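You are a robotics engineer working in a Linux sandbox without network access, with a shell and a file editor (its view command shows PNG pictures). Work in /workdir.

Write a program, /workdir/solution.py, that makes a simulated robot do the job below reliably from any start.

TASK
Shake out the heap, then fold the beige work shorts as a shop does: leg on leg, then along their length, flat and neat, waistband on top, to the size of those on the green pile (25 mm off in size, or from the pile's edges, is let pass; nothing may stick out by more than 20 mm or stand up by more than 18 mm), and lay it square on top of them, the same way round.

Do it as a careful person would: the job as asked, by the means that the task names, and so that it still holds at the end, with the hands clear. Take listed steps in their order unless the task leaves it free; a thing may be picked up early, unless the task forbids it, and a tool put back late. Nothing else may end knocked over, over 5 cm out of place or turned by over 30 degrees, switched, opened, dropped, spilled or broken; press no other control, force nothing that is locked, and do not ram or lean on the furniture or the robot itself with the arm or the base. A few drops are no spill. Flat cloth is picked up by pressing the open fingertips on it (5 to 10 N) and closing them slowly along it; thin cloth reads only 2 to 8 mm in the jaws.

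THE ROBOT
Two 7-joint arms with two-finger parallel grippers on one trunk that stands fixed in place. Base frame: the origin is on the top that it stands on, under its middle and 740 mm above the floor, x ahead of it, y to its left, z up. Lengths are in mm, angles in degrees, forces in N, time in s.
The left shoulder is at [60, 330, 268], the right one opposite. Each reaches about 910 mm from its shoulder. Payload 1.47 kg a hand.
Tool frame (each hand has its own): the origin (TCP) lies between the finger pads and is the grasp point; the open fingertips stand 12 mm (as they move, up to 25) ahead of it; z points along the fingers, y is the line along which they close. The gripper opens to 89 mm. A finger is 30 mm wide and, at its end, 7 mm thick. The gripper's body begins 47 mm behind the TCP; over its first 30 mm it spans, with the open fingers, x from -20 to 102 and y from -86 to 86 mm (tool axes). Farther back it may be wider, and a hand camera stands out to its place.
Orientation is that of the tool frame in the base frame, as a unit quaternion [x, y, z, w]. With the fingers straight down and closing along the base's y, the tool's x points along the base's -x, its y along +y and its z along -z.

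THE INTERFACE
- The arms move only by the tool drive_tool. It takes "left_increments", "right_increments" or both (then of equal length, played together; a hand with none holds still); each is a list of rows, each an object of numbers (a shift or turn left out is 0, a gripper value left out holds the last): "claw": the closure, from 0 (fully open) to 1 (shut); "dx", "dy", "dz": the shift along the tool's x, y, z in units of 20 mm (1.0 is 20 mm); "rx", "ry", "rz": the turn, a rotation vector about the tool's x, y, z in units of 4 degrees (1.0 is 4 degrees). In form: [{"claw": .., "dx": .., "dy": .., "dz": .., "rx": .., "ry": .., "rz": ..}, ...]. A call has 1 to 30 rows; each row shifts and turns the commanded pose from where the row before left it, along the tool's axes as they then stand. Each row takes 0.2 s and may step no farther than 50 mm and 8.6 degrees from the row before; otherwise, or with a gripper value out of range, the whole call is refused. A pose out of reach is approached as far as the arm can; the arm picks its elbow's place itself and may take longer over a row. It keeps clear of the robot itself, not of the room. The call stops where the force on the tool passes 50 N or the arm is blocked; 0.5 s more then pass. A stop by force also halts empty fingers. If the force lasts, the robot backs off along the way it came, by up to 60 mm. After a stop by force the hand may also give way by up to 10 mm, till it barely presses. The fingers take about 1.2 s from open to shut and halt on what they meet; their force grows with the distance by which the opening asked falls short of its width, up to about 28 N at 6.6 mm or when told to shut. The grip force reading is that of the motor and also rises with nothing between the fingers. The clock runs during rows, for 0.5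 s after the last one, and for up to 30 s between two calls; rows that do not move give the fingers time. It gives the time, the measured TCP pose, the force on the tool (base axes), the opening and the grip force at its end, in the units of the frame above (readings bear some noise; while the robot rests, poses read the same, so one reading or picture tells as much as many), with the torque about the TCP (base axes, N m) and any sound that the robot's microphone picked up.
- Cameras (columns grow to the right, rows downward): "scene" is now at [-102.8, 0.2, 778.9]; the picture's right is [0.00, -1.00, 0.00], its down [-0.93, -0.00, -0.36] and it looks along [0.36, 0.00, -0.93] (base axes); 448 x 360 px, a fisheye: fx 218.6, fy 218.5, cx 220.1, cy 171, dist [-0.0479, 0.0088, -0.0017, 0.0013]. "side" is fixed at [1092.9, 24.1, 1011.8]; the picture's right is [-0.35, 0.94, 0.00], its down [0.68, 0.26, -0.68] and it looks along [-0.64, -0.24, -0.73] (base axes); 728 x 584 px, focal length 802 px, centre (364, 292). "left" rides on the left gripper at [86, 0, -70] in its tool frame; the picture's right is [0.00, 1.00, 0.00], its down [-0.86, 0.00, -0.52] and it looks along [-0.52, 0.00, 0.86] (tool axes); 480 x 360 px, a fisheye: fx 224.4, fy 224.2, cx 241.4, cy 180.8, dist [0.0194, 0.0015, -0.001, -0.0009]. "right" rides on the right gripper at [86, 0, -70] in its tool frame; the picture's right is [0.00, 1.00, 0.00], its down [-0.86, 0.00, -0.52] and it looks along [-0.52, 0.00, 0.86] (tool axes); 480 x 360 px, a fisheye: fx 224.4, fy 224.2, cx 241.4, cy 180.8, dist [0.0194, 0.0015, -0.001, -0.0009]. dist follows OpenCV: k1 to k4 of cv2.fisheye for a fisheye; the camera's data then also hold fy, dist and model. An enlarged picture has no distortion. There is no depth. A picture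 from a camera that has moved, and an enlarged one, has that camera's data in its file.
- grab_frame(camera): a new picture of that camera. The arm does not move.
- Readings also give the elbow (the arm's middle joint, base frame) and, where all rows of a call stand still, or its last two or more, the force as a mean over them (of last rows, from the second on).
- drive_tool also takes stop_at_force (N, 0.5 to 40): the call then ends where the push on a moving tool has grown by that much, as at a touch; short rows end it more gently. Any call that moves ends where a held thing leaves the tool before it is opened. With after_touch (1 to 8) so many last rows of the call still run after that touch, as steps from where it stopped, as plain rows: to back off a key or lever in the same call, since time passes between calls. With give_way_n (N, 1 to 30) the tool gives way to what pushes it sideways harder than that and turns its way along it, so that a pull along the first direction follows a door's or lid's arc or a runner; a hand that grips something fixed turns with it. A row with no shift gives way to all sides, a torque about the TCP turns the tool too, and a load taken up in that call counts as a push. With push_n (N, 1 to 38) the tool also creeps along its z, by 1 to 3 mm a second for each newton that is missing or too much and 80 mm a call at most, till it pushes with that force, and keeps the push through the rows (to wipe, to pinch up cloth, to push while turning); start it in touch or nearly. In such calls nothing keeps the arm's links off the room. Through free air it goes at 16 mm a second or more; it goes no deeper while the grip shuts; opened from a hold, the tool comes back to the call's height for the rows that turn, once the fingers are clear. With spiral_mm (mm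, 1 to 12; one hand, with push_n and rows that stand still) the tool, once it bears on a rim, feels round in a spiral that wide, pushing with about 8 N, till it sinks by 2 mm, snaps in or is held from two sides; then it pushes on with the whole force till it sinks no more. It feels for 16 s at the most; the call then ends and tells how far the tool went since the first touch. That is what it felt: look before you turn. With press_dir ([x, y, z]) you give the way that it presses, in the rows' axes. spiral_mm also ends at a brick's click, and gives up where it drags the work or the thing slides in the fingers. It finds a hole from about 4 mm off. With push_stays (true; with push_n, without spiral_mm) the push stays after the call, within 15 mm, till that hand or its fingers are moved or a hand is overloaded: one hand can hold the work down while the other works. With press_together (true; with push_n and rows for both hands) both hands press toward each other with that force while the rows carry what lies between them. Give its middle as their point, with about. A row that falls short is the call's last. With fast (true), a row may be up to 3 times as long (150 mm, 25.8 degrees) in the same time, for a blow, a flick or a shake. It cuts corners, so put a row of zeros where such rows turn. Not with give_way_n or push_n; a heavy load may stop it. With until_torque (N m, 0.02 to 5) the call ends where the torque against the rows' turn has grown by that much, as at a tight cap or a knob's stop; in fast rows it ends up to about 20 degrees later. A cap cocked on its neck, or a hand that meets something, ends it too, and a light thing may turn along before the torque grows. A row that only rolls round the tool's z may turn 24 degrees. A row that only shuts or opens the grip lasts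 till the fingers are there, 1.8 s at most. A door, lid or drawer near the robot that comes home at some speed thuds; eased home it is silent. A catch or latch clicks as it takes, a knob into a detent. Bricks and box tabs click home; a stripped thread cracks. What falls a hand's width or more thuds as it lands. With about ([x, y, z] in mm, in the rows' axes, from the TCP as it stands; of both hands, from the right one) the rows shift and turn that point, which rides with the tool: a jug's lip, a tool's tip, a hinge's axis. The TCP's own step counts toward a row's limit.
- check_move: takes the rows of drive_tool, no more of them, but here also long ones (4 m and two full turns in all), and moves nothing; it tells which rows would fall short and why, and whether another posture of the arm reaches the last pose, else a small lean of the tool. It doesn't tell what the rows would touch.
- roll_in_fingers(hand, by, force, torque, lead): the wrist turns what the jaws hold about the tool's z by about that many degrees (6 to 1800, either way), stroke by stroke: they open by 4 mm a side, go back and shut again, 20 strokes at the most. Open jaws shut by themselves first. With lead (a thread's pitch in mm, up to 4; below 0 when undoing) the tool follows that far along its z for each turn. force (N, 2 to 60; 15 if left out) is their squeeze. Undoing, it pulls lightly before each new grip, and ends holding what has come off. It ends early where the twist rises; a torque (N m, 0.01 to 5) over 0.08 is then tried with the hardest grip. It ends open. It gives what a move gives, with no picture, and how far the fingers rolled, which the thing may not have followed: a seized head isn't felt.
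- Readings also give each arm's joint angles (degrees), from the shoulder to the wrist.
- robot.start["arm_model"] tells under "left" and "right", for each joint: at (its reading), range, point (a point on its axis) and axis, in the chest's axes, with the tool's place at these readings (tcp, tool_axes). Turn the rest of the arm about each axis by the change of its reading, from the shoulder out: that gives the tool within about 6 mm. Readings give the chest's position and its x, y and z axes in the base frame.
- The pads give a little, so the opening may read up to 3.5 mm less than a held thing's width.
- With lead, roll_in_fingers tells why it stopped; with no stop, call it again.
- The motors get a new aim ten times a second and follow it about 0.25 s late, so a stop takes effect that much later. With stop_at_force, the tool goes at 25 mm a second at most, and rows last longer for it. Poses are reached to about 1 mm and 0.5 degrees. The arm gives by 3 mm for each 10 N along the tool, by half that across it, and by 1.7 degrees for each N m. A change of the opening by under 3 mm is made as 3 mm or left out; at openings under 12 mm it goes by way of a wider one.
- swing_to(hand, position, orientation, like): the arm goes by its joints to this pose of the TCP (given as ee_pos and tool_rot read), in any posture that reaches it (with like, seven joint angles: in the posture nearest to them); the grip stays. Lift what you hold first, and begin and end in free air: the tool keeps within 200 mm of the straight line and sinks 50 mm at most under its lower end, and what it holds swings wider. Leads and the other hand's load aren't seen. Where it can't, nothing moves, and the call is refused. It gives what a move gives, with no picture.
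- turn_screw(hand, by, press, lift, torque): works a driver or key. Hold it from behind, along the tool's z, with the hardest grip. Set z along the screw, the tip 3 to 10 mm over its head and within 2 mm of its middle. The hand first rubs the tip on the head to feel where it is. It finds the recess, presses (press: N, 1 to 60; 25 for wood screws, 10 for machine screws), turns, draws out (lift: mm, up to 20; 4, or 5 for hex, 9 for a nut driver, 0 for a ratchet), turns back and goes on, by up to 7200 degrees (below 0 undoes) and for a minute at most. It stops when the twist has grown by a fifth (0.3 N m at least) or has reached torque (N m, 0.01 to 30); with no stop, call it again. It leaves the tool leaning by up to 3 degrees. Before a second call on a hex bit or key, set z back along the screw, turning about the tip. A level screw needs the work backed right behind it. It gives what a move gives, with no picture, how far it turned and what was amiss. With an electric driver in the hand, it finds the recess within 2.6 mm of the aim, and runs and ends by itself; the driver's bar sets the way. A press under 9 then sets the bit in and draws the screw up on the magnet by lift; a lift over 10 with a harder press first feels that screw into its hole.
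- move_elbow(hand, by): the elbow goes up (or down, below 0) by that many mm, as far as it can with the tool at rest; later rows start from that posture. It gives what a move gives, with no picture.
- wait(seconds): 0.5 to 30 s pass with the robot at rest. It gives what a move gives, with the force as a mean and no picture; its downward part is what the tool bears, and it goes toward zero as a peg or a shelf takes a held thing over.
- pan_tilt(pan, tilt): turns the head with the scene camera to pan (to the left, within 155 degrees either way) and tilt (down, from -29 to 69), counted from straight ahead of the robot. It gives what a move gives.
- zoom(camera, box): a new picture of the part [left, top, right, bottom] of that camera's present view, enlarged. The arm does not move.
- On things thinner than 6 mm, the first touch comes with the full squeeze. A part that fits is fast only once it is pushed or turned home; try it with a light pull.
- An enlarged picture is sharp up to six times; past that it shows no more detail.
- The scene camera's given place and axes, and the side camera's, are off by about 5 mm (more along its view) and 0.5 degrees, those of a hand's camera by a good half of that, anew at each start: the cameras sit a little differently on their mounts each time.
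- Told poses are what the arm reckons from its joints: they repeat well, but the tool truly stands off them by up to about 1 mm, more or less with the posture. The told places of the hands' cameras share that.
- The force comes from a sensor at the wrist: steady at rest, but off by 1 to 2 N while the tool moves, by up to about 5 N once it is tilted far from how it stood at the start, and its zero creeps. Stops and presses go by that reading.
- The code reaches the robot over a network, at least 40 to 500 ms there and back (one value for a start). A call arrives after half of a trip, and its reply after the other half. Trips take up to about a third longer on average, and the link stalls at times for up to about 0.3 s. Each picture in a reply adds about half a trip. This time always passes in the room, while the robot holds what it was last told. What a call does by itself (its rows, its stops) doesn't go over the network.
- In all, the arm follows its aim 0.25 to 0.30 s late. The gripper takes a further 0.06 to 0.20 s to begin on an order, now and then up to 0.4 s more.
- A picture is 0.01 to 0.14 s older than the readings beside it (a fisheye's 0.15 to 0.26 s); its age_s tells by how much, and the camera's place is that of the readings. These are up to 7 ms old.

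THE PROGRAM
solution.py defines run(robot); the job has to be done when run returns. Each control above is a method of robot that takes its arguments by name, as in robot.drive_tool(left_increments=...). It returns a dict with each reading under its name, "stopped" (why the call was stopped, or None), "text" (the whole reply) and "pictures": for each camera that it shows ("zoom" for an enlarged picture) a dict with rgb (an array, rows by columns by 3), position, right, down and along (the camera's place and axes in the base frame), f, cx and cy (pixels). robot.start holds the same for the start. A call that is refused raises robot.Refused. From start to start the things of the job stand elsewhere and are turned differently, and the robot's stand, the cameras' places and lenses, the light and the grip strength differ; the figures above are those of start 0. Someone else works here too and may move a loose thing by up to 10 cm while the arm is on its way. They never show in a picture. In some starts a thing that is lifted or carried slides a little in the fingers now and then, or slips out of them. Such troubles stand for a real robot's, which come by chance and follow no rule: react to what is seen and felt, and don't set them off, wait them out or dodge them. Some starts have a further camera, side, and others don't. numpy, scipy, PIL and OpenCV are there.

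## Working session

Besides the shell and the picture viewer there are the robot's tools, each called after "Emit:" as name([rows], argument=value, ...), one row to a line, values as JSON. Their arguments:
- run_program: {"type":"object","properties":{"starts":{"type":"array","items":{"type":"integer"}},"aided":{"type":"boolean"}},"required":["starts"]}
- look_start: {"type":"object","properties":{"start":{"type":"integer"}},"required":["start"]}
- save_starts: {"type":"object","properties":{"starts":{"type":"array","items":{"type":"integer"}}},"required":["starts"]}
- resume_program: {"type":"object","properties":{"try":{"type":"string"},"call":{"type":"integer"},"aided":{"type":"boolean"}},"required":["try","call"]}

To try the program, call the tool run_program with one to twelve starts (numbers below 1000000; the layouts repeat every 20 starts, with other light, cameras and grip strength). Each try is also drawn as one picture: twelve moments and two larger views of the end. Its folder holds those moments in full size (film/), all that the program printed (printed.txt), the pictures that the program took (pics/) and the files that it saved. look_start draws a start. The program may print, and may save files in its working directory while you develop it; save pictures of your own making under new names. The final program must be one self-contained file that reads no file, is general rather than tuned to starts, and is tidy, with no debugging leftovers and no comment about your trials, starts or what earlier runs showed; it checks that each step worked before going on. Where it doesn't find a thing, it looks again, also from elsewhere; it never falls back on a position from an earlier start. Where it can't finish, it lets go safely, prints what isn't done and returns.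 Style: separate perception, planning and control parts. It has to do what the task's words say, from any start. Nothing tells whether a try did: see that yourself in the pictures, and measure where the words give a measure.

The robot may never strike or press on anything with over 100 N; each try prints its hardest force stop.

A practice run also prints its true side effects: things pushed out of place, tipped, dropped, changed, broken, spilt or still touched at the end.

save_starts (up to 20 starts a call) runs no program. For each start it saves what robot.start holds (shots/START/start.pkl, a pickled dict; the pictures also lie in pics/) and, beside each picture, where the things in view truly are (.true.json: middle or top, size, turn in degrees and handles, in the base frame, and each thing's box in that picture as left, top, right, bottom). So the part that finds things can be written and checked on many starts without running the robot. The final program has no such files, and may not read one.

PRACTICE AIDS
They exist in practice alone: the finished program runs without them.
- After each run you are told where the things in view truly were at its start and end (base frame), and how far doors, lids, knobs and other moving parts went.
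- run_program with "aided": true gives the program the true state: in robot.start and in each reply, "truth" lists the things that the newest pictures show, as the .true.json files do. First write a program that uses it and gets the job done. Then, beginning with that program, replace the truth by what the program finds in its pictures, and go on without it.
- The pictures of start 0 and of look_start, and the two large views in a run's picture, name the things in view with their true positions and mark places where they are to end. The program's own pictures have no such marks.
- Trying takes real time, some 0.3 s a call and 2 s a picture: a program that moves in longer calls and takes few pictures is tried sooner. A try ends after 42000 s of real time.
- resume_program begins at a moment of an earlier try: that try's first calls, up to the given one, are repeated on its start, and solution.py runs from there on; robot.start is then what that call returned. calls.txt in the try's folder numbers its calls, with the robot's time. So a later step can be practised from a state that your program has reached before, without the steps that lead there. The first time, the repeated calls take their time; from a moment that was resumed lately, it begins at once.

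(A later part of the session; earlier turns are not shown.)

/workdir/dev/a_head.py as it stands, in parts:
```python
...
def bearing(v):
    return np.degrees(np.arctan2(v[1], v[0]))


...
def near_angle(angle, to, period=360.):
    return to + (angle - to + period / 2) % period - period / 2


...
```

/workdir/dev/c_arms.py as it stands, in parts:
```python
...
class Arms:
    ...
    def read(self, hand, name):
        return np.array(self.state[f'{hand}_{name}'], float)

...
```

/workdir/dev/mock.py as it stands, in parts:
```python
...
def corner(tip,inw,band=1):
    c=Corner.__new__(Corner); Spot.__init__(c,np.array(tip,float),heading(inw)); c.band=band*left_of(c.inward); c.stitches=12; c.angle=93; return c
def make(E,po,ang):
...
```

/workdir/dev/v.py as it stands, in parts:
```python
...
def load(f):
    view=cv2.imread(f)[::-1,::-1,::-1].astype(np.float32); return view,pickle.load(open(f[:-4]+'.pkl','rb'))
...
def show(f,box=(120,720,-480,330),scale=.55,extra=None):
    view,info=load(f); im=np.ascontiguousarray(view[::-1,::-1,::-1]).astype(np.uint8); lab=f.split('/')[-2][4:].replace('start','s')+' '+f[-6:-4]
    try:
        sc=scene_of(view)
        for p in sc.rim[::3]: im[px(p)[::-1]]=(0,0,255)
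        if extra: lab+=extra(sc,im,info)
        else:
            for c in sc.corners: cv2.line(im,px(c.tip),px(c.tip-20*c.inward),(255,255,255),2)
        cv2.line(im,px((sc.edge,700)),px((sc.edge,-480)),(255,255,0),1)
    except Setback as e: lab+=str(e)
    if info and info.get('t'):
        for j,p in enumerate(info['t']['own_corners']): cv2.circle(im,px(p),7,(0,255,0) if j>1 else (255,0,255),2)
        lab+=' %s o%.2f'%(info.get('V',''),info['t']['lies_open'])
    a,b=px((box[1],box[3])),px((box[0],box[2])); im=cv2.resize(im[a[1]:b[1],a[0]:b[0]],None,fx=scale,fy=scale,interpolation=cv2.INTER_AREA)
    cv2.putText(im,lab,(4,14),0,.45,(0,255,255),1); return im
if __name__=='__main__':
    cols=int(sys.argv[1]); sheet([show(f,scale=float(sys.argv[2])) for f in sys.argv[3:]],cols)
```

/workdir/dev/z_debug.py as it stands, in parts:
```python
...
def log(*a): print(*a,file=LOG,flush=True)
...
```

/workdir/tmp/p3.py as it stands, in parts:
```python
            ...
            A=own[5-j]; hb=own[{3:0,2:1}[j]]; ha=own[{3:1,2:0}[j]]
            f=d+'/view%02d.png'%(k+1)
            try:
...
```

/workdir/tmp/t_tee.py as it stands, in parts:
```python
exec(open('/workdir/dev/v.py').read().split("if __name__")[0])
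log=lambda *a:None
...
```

View /workdir/tmp/m.png

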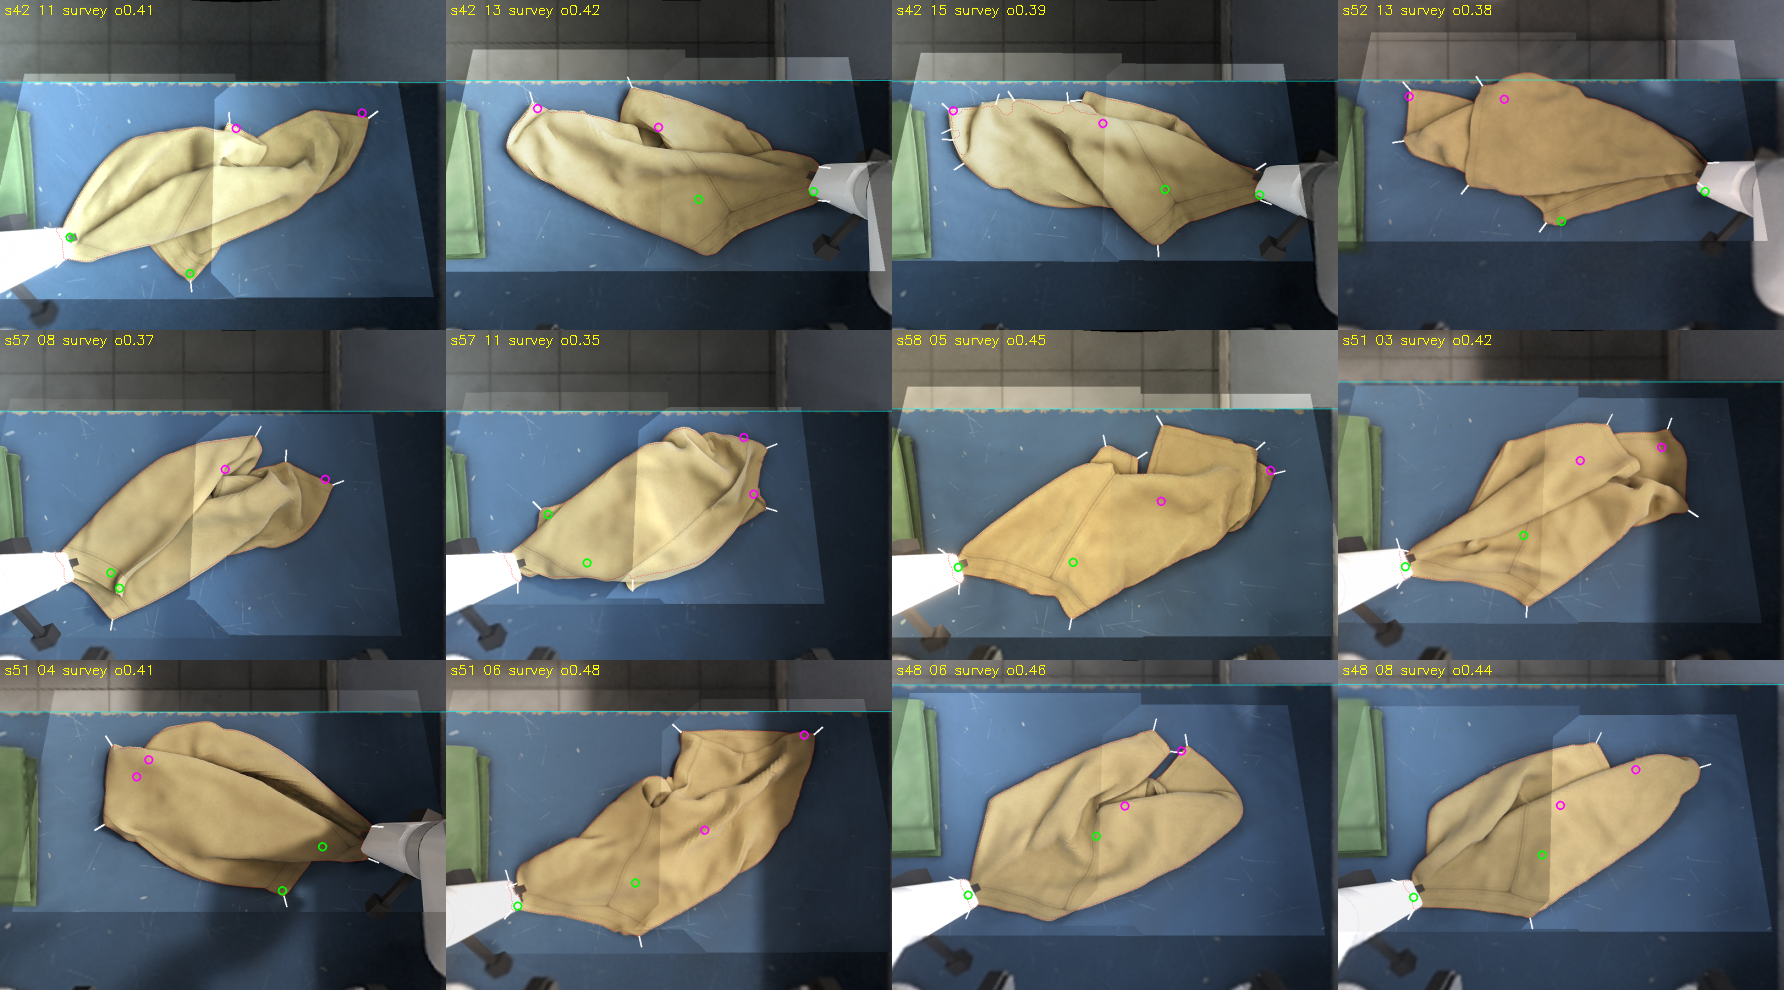

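```bash
cd /workdir; python3 dev/v.py 3 .72 runs/034_start42/view{04,05}.png runs/034_start57/view{04,05}.png runs/034_start49/view04.png runs/034_start52/view14.png; grep -A22 "^F1" runs/034_start42/log.txt | cut -c1-210
```

```text
F1
pair_room [70.  67.2 54.5] {'left': array([ 35.2,  24.6,  39. ,  98.7, -17.1,  62.8,  17.6]), 'right': array([ 53.2,   9.2, -53.8, 118.4,   8.9,  56.4,   4. ])}
t=152.5 r=2583 swing L[330, 470, 399, 0, 0, 0] F[ 0.2 -0.2 -0.6] w39.6 g0 m151 R[544, -319, 180, -9, 0, 0] F[0.1 0.5 0.1] w79.9 g0 m66  | [-16, -32, -7, 117, -4, 94, -22] [50, 8, -50, 118, 8, 56, 5] gap 463
t=154.7 r=2585 swing L[268, -193, 180, -62, 0, 0] F[ 0.  -0.3  0.6] w39.6 g0 m113 R[544, -318, 180, -9, 0, 0] F[ 0.3  0.4 -0.2] w79.9 g0 m67  | [35, 25, 40, 98, -18, 63, 18] [50, 9, -50, 118, 8, 56, 5] gap 99
t=156.8 r=2587 drive L[269, -192, 180, -62, 0, 0] F[0.  0.1 0.1] w69.7 g0 m114 R[544, -318, 180, -9, 0, 0] F[ 0.2  0.3 -0.3] w70.0 g0 m66  | [35, 25, 40, 98, -17, 63, 18] [50, 8, -50, 118, 8, 56, 5] gap 99
confirm right [ 541.8 -328.8] [-0.2 -1.3] 20
confirm left [ 212.8 -227.8] [0.3 3.1] 25
t=160.3 r=2595 drive L[269, -192, 180, -62, 0, 0] F[ 0.  -0.1  0.3] w32.0 g0 m114 R[544, -318, 180, -9, 0, 0] F[ 0.2  0.3 -0.3] w32.0 g0 m66  | [35, 25, 40, 98, -18, 63, 18] [50, 9, -50, 118, 8, 56, 5] gap 99
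t=162.7 r=2613 drive L[224, -220, 40, -62, 0, 0] F[-0.4 -0.1  0. ] w31.7 g0 m99 R[542, -320, 39, -9, 0, 0] F[ 0.2 -0.4  0.5] w32.0 g0 m66  | [45, 39, 33, 102, -28, 48, 29] [41, 26, -40, 124, 27, 38, -9] gap 104
t=172.0 r=2908 drive L[227, -221, 28, -62, 0, 0] F[2.3 2.2 8. ] w4.3 g7 m99 R[544, -319, 27, -9, 0, 0] F[-0.2  1.9  6.2] w3.6 g5 m65  | [46, 40, 32, 102, -29, 46, 30] [39, 28, -38, 124, 29, 37, -10] gap 107
t=172.9 r=2939 drive L[224, -219, 31, -62, 0, 0] F[ 2.2 -0.2  0.3] w4.0 g6 m99 R[542, -320, 31, -9, 0, 0] F[ 0.2 -0.4 -0.1] w3.2 g4 m66  | [45, 40, 32, 102, -28, 46, 30] [40, 27, -39, 124, 28, 38, -9] gap 107
t=175.2 r=3006 drive L[223, -220, 31, -62, 0, 0] F[ 1.1 -0.3 -0.3] w6.8 g1 m98 R[542, -320, 32, -9, 0, 0] F[ 0.5 -0.5 -0.2] w6.5 g0 m66  | [45, 40, 32, 102, -28, 46, 30] [40, 27, -39, 124, 28, 38, -9] gap 108
t=176.5 r=3047 drive L[223, -220, 31, -62, 0, 0] F[2.4 0.4 0.1] w3.2 g27 m98 R[542, -320, 32, -9, 0, 0] F[ 0.  -0.4 -0.1] w2.3 g27 m65  | [46, 40, 32, 102, -28, 46, 30] [40, 27, -39, 124, 28, 38, -9] gap 108
t=182.7 r=3241 drive L[239, 110, 41, 58, 0, 0] F[ 1.6 -0.6 -0.3] w3.2 g27 m95 R[561, 185, 40, 6, 6, 6] F[-0.4 -0.7  0.6] w2.3 g27 m105  | [18, -14, 37, 166, 19, 26, 96] [60, 60, -24, 64, 25, 53, 28] gap 99
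t=184.1 r=3288 drive L[238, 110, 40, 59, 0, 0] F[ 0.1 -0.2 -0.5] w40.0 g0 m94 R[561, 185, 40, 6, 6, 6] F[ 0.5 -0.3  0. ] w39.6 g0 m105  | [18, -14, 37, 166, 19, 26, 96] [60, 60, -24, 64, 25, 53, 28] gap 99
t=185.7 r=3330 drive L[238, 110, 111, 59, 0, 0] F[ 0.2 -0.1 -0.3] w40.0 g0 m122 R[554, 178, 109, 6, 6, 6] F[ 0.2 -0.5  0.1] w39.6 g0 m105  | [22, -30, 32, 163, 22, 46, 93] [62, 52, -28, 66, 25, 59, 28] gap 87
t=187.4 r=3344 drive L[238, 110, 149, 59, 0, 0] F[ 0.4 -0.1 -0.3] w40.0 g0 m142 R[552, 176, 148, 6, 5, 5] F[ 0.6 -0.2  0. ] w39.6 g0 m105  | [22, -36, 29, 159, 20, 55, 94] [61, 51, -28, 61, 23, 66, 30] gap 81
t=191.0 r=3347 swing L[238, 110, 149, 59, 0, 0] F[ 0.3 -0.2 -0.4] w40.0 g0 m142 R[251, -335, 850, 0, 70, 0] F[ 1.  -0.7  0. ] w39.6 g0 m50  | [22, -36, 29, 159, 20, 55, 94] [-8, -41, -1, 68, 8, 83, -5] gap 254
t=194.3 r=3350 swing L[286, 411, 490, 0, 15, 0] F[ 0.8 -0.6 -0.1] w40.0 g0 m165 R[251, -335, 850, 0, 70, 0] F[ 1.2 -0.5  0.1] w39.6 g0 m49  | [-13, -48, -6, 114, 0, 99, -17] [-8, -41, -1, 68, 8, 83, -5] gap 427
t=195.8 r=3352 drive L[286, 411, 490, 0, 15, 0] F[ 0.7 -0.7 -0.1] w79.9 g0 m165 R[251, -335, 850, 0, 70, 0] F[ 1.1 -0.6  0. ] w39.6 g0 m49  | [-13, -48, -6, 114, 0, 98, -17] [-8, -41, -1, 68, 8, 83, -5] gap 427
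pile [256.  264.5] 3.0 [ -0.6  -0.7 275.9 304.5]
t=198.2 r=3357 swing L[330, 470, 399, 0, 0, 0] F[ 0.   0.6 -0.1] w79.9 g0 m148 R[251, -335, 850, 0, 70, 0] F[ 0.8 -0.3  0.1] w39.6 g0 m50  | [-28, -32, 0, 118, 0, 94, -27] [-8, -41, -1, 68, 8, 83, -5] gap 413
t=201.7 r=3360 swing L[330, 470, 400, 0, 0, 0] F[ 0.1 -0.1  0.1] w79.9 g0 m147 R[321, 92, 490, 0, 15, 0] F[ 0.6 -0.4  0.3] w39.6 g0 m68  | [-28, -32, 0, 118, 0, 94, -27] [-51, -26, 87, 69, 17, 100, 43] gap 177
```

View /workdir/tmp/m.png

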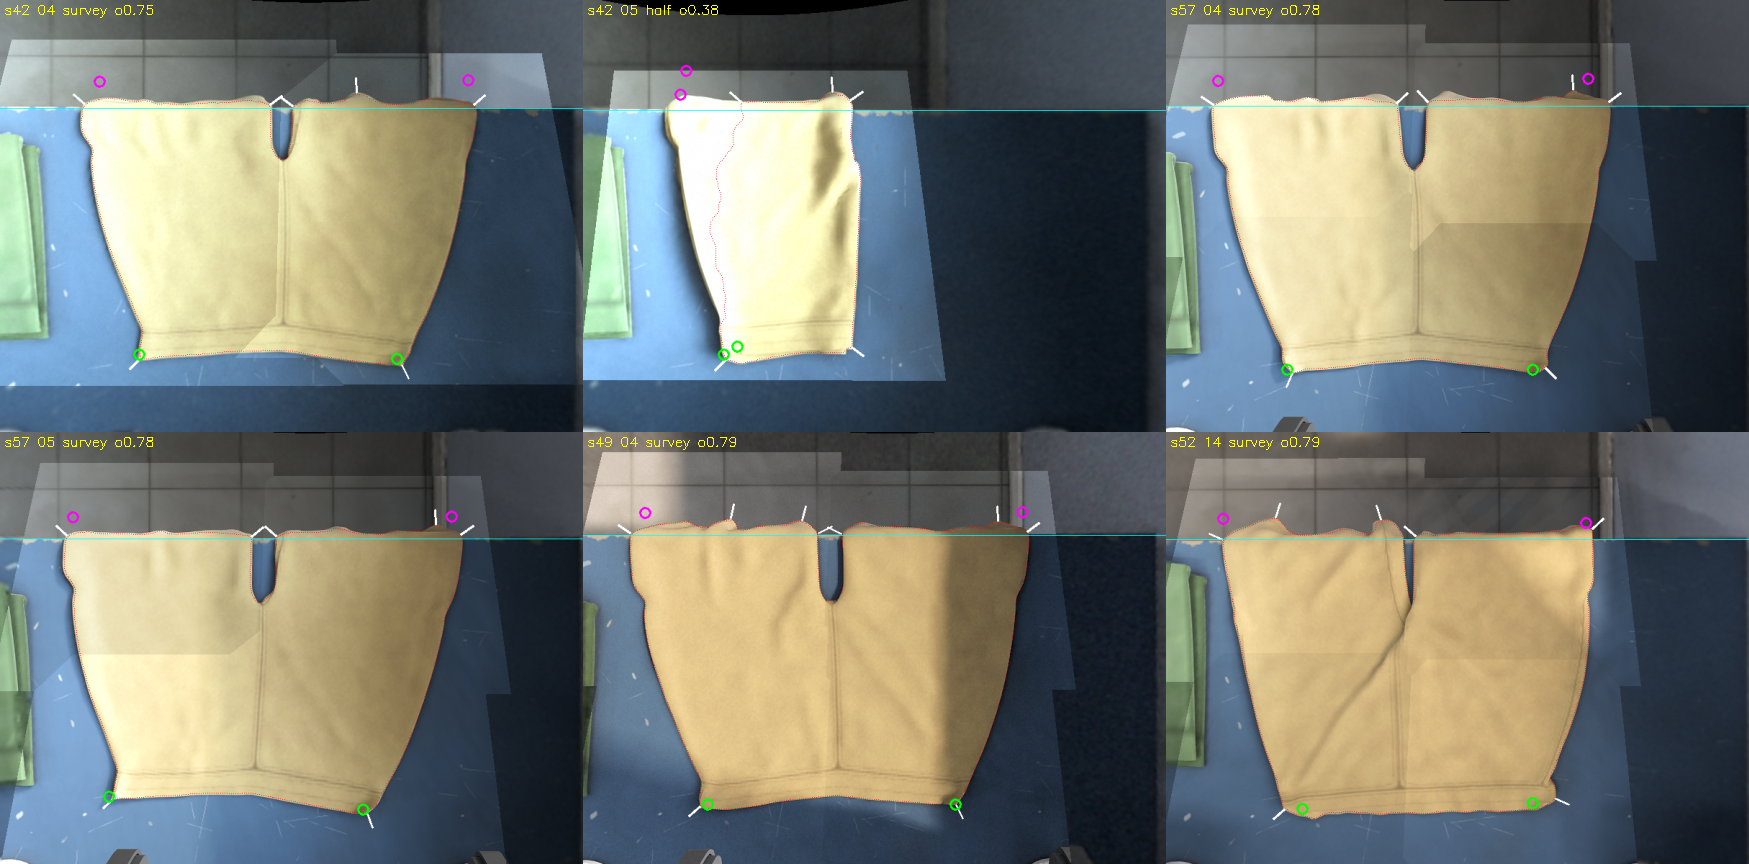

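```bash
cd /workdir; cat > tmp/t_far2.py <<'EOF'
import re,glob,pickle,numpy as np,sys
exec(open('/workdir/dev/v.py').read().split("if __name__")[0])
np.set_printoptions(precision=0,suppress=True,linewidth=220)
out=[]
for R in sorted(glob.glob('runs/0[23]*_start*')):
    try: L=open(R+'/log.txt').read().split('\n')
    except: continue
    last=None; trail=None
    for l in L:
        if l.startswith('t='): last=l
        if l.startswith('trail'): trail=l
        m=re.match(r'VIEW (\d+) survey',l)
        if m and last:
            hs=re.findall(r'([LR])(\[[^\]]*\]) F\[[^\]]*\] w([\d.]+) g(\d+)',last)
            hold=[(h,np.array(eval(p),float)) for h,p,w,g in hs if .6<float(w)<15 and int(g)>10]
            f=R+'/view%02d.png'%int(m.group(1))
            try: i=pickle.load(open(f[:-3]+'pkl','rb'))
            except: continue
            if len(hold)==1 and i and i.get('t') and 'corners' in i: out.append((f,hold[0][0],hold[0][1],trail,i['corners'],np.array(i['t']['own_corners'])[:,:2]))
pickle.dump(out,open('tmp/trails.pkl','wb')); print(len(out))
for f,h,p,tr,cs,own in out:
    d=np.linalg.norm(own-p[:2],axis=1); k=d.argmin()
    if not(k>1 and d[k]<40): continue
    s=''
    for c in cs:
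        o=c['tip']-p[:2]; r=np.linalg.norm(o); side=1 if h=='R' else -1
        a=side*near_angle(bearing(c['inward'])-bearing(-o),0)
        e=np.linalg.norm(own-c['tip'],axis=1); lab='hhAB'[e.argmin()] if e.min()<26 else '-'
        if r<460 and a>0: s+=' | %s r%.0f i%.0f w%.0f a%.0f'%(lab,r,a,c['stitches'],c['angle'])
    print(f[5:-4].replace('start','s').replace('/view',' '),h,'%4.0f'%p[3],s)
EOF
python3 tmp/t_far2.py
```

```text
163
031_s0 02 R  154  | A r311 i58 w20 a98
031_s1 02 L   22 
031_s10 02 R  154  | A r288 i44 w21 a106
031_s11 02 L   26 
031_s11 03 L    1  | - r357 i73 w1 a134 | - r416 i41 w1 a131
031_s11 05 L   26  | - r232 i56 w4 a126 | A r341 i53 w46 a118
031_s11 06 L    1  | A r310 i59 w50 a112
031_s11 07 L -154  | - r233 i58 w43 a123
031_s11 08 L   51  | - r435 i61 w3 a128
031_s11 09 L -129  | - r235 i57 w28 a129
031_s11 11 R  140  | - r436 i71 w5 a92 | - r379 i47 w2 a106
031_s11 12 R  -16  | - r291 i72 w0 a138
031_s12 02 L   22  | - r319 i48 w13 a120
031_s12 05 R  155  | - r241 i56 w50 a126
031_s12 06 R  144  | - r238 i58 w50 a132
031_s12 07 R  -11  | - r224 i90 w0 a129 | h r351 i66 w3 a111
031_s12 08 R  154  | - r234 i60 w50 a117
031_s12 09 R   13  | - r439 i83 w0 a126
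031_s15 04 L   23  | - r189 i113 w3 a119 | - r194 i153 w0 a6 | - r231 i131 w2 a54 | - r230 i21 w12 a13
031_s19 02 L   23  | - r402 i38 w1 a121
031_s19 03 L   -2  | h r380 i15 w2 a106
031_s19 05 R  154  | - r414 i54 w0 a105
031_s19 06 R  143  | - r455 i48 w1 a118
031_s19 07 R  -12  | - r410 i75 w2 a95
031_s19 08 R  154  | - r395 i48 w6 a135
031_s19 09 R   13  | - r374 i85 w1 a98
031_s2 02 L   23  | - r421 i32 w1 a120
031_s2 03 L   -3  | - r394 i54 w1 a125
031_s2 10 L   22 
031_s4 02 R  154  | A r273 i60 w25 a107
031_s5 02 R  154  | A r312 i32 w2 a104
031_s7 02 R  154  | A r269 i24 w21 a102
031_s8 02 R  154  | A r286 i36 w4 a106
033_s22 03 R  154  | A r274 i52 w26 a101
033_s23 02 R  155  | A r258 i50 w23 a103
033_s23 03 R    1 
033_s23 05 R    1  | - r390 i29 w1 a106
033_s23 06 R  154  | - r447 i68 w3 a99 | A r255 i35 w5 a105
033_s32 02 R  154  | A r272 i45 w7 a107
033_s33 03 R  154  | - r450 i79 w3 a84 | A r264 i41 w14 a108 | - r163 i54 w6 a110
033_s37 07 L    8  | - r247 i64 w1 a120 | - r399 i69 w4 a100 | - r442 i46 w13 a129
033_s37 08 L -162 
033_s38 08 L -161  | - r285 i89 w2 a105
033_s39 03 R  154  | A r295 i44 w23 a96
033_s41 03 R  154 
033_s41 04 R    2  | A r336 i46 w34 a102
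034_s40 06 L -154  | - r302 i52 w10 a111 | - r372 i46 w11 a130
034_s40 08 R  154  | - r313 i54 w3 a102
034_s42 03 R  154  | A r264 i41 w27 a105
034_s42 11 L -161  | B r233 i64 w15 a98
034_s42 13 R  154 
034_s42 15 R  154  | - r366 i29 w1 a72 | - r217 i65 w39 a124
034_s43 03 R  154  | A r225 i44 w23 a107
034_s43 07 L -161  | - r261 i41 w26 a82 | - r274 i11 w1 a136 | - r351 i80 w1 a122
034_s43 09 R  154  | - r379 i65 w2 a124
034_s43 12 R  154 
034_s43 16 L -160  | - r394 i6 w1 a129
034_s44 13 L -155  | A r233 i76 w41 a108
034_s45 11 R  154  | - r246 i57 w10 a123
034_s45 13 R  155  | - r244 i56 w22 a120
034_s47 02 R  155  | - r175 i64 w21 a127 | A r249 i44 w19 a109
034_s47 08 R  154  | h r441 i1 w4 a107 | h r429 i52 w2 a90 | - r373 i51 w3 a127 | - r280 i65 w2 a135 | - r241 i47 w1 a100
034_s47 10 R  154  | - r367 i58 w3 a117 | - r316 i47 w1 a128
034_s47 12 R  154  | - r247 i54 w33 a132
034_s47 14 R  154 
034_s47 16 R  154  | - r185 i60 w43 a124
034_s47 18 R  154  | - r150 i72 w45 a115
034_s48 02 R  154  | - r446 i77 w1 a90 | A r264 i40 w35 a106
034_s48 06 L -154  | h r449 i40 w1 a110
034_s48 08 L -154  | - r215 i67 w34 a124
034_s48 10 L -154  | - r222 i65 w31 a134 | h r434 i35 w0 a131
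034_s48 12 L -154 
034_s48 14 L -154  | - r201 i68 w30 a132 | h r433 i29 w0 a123
034_s48 16 L -154  | - r224 i59 w28 a139
034_s48 18 L -154  | - r201 i63 w38 a102
034_s48 22 L -154  | - r150 i63 w19 a134
034_s49 03 R  155  | A r312 i37 w1 a107
034_s49 10 L -161 
034_s51 02 R  154  | A r286 i43 w19 a103
034_s51 03 L -156  | - r233 i75 w29 a107
034_s51 06 L -156  | - r238 i61 w11 a133
034_s51 13 L -156  | - r178 i79 w23 a116
034_s52 03 R  154 
034_s52 11 R  154  | - r320 i54 w2 a112
034_s52 13 R  155  | - r436 i50 w2 a115 | - r302 i41 w3 a110
034_s57 03 R  155  | A r262 i44 w37 a107
034_s58 03 R  155  | - r161 i95 w10 a118 | A r241 i35 w14 a110
034_s58 05 L -161  | - r225 i77 w14 a99
```

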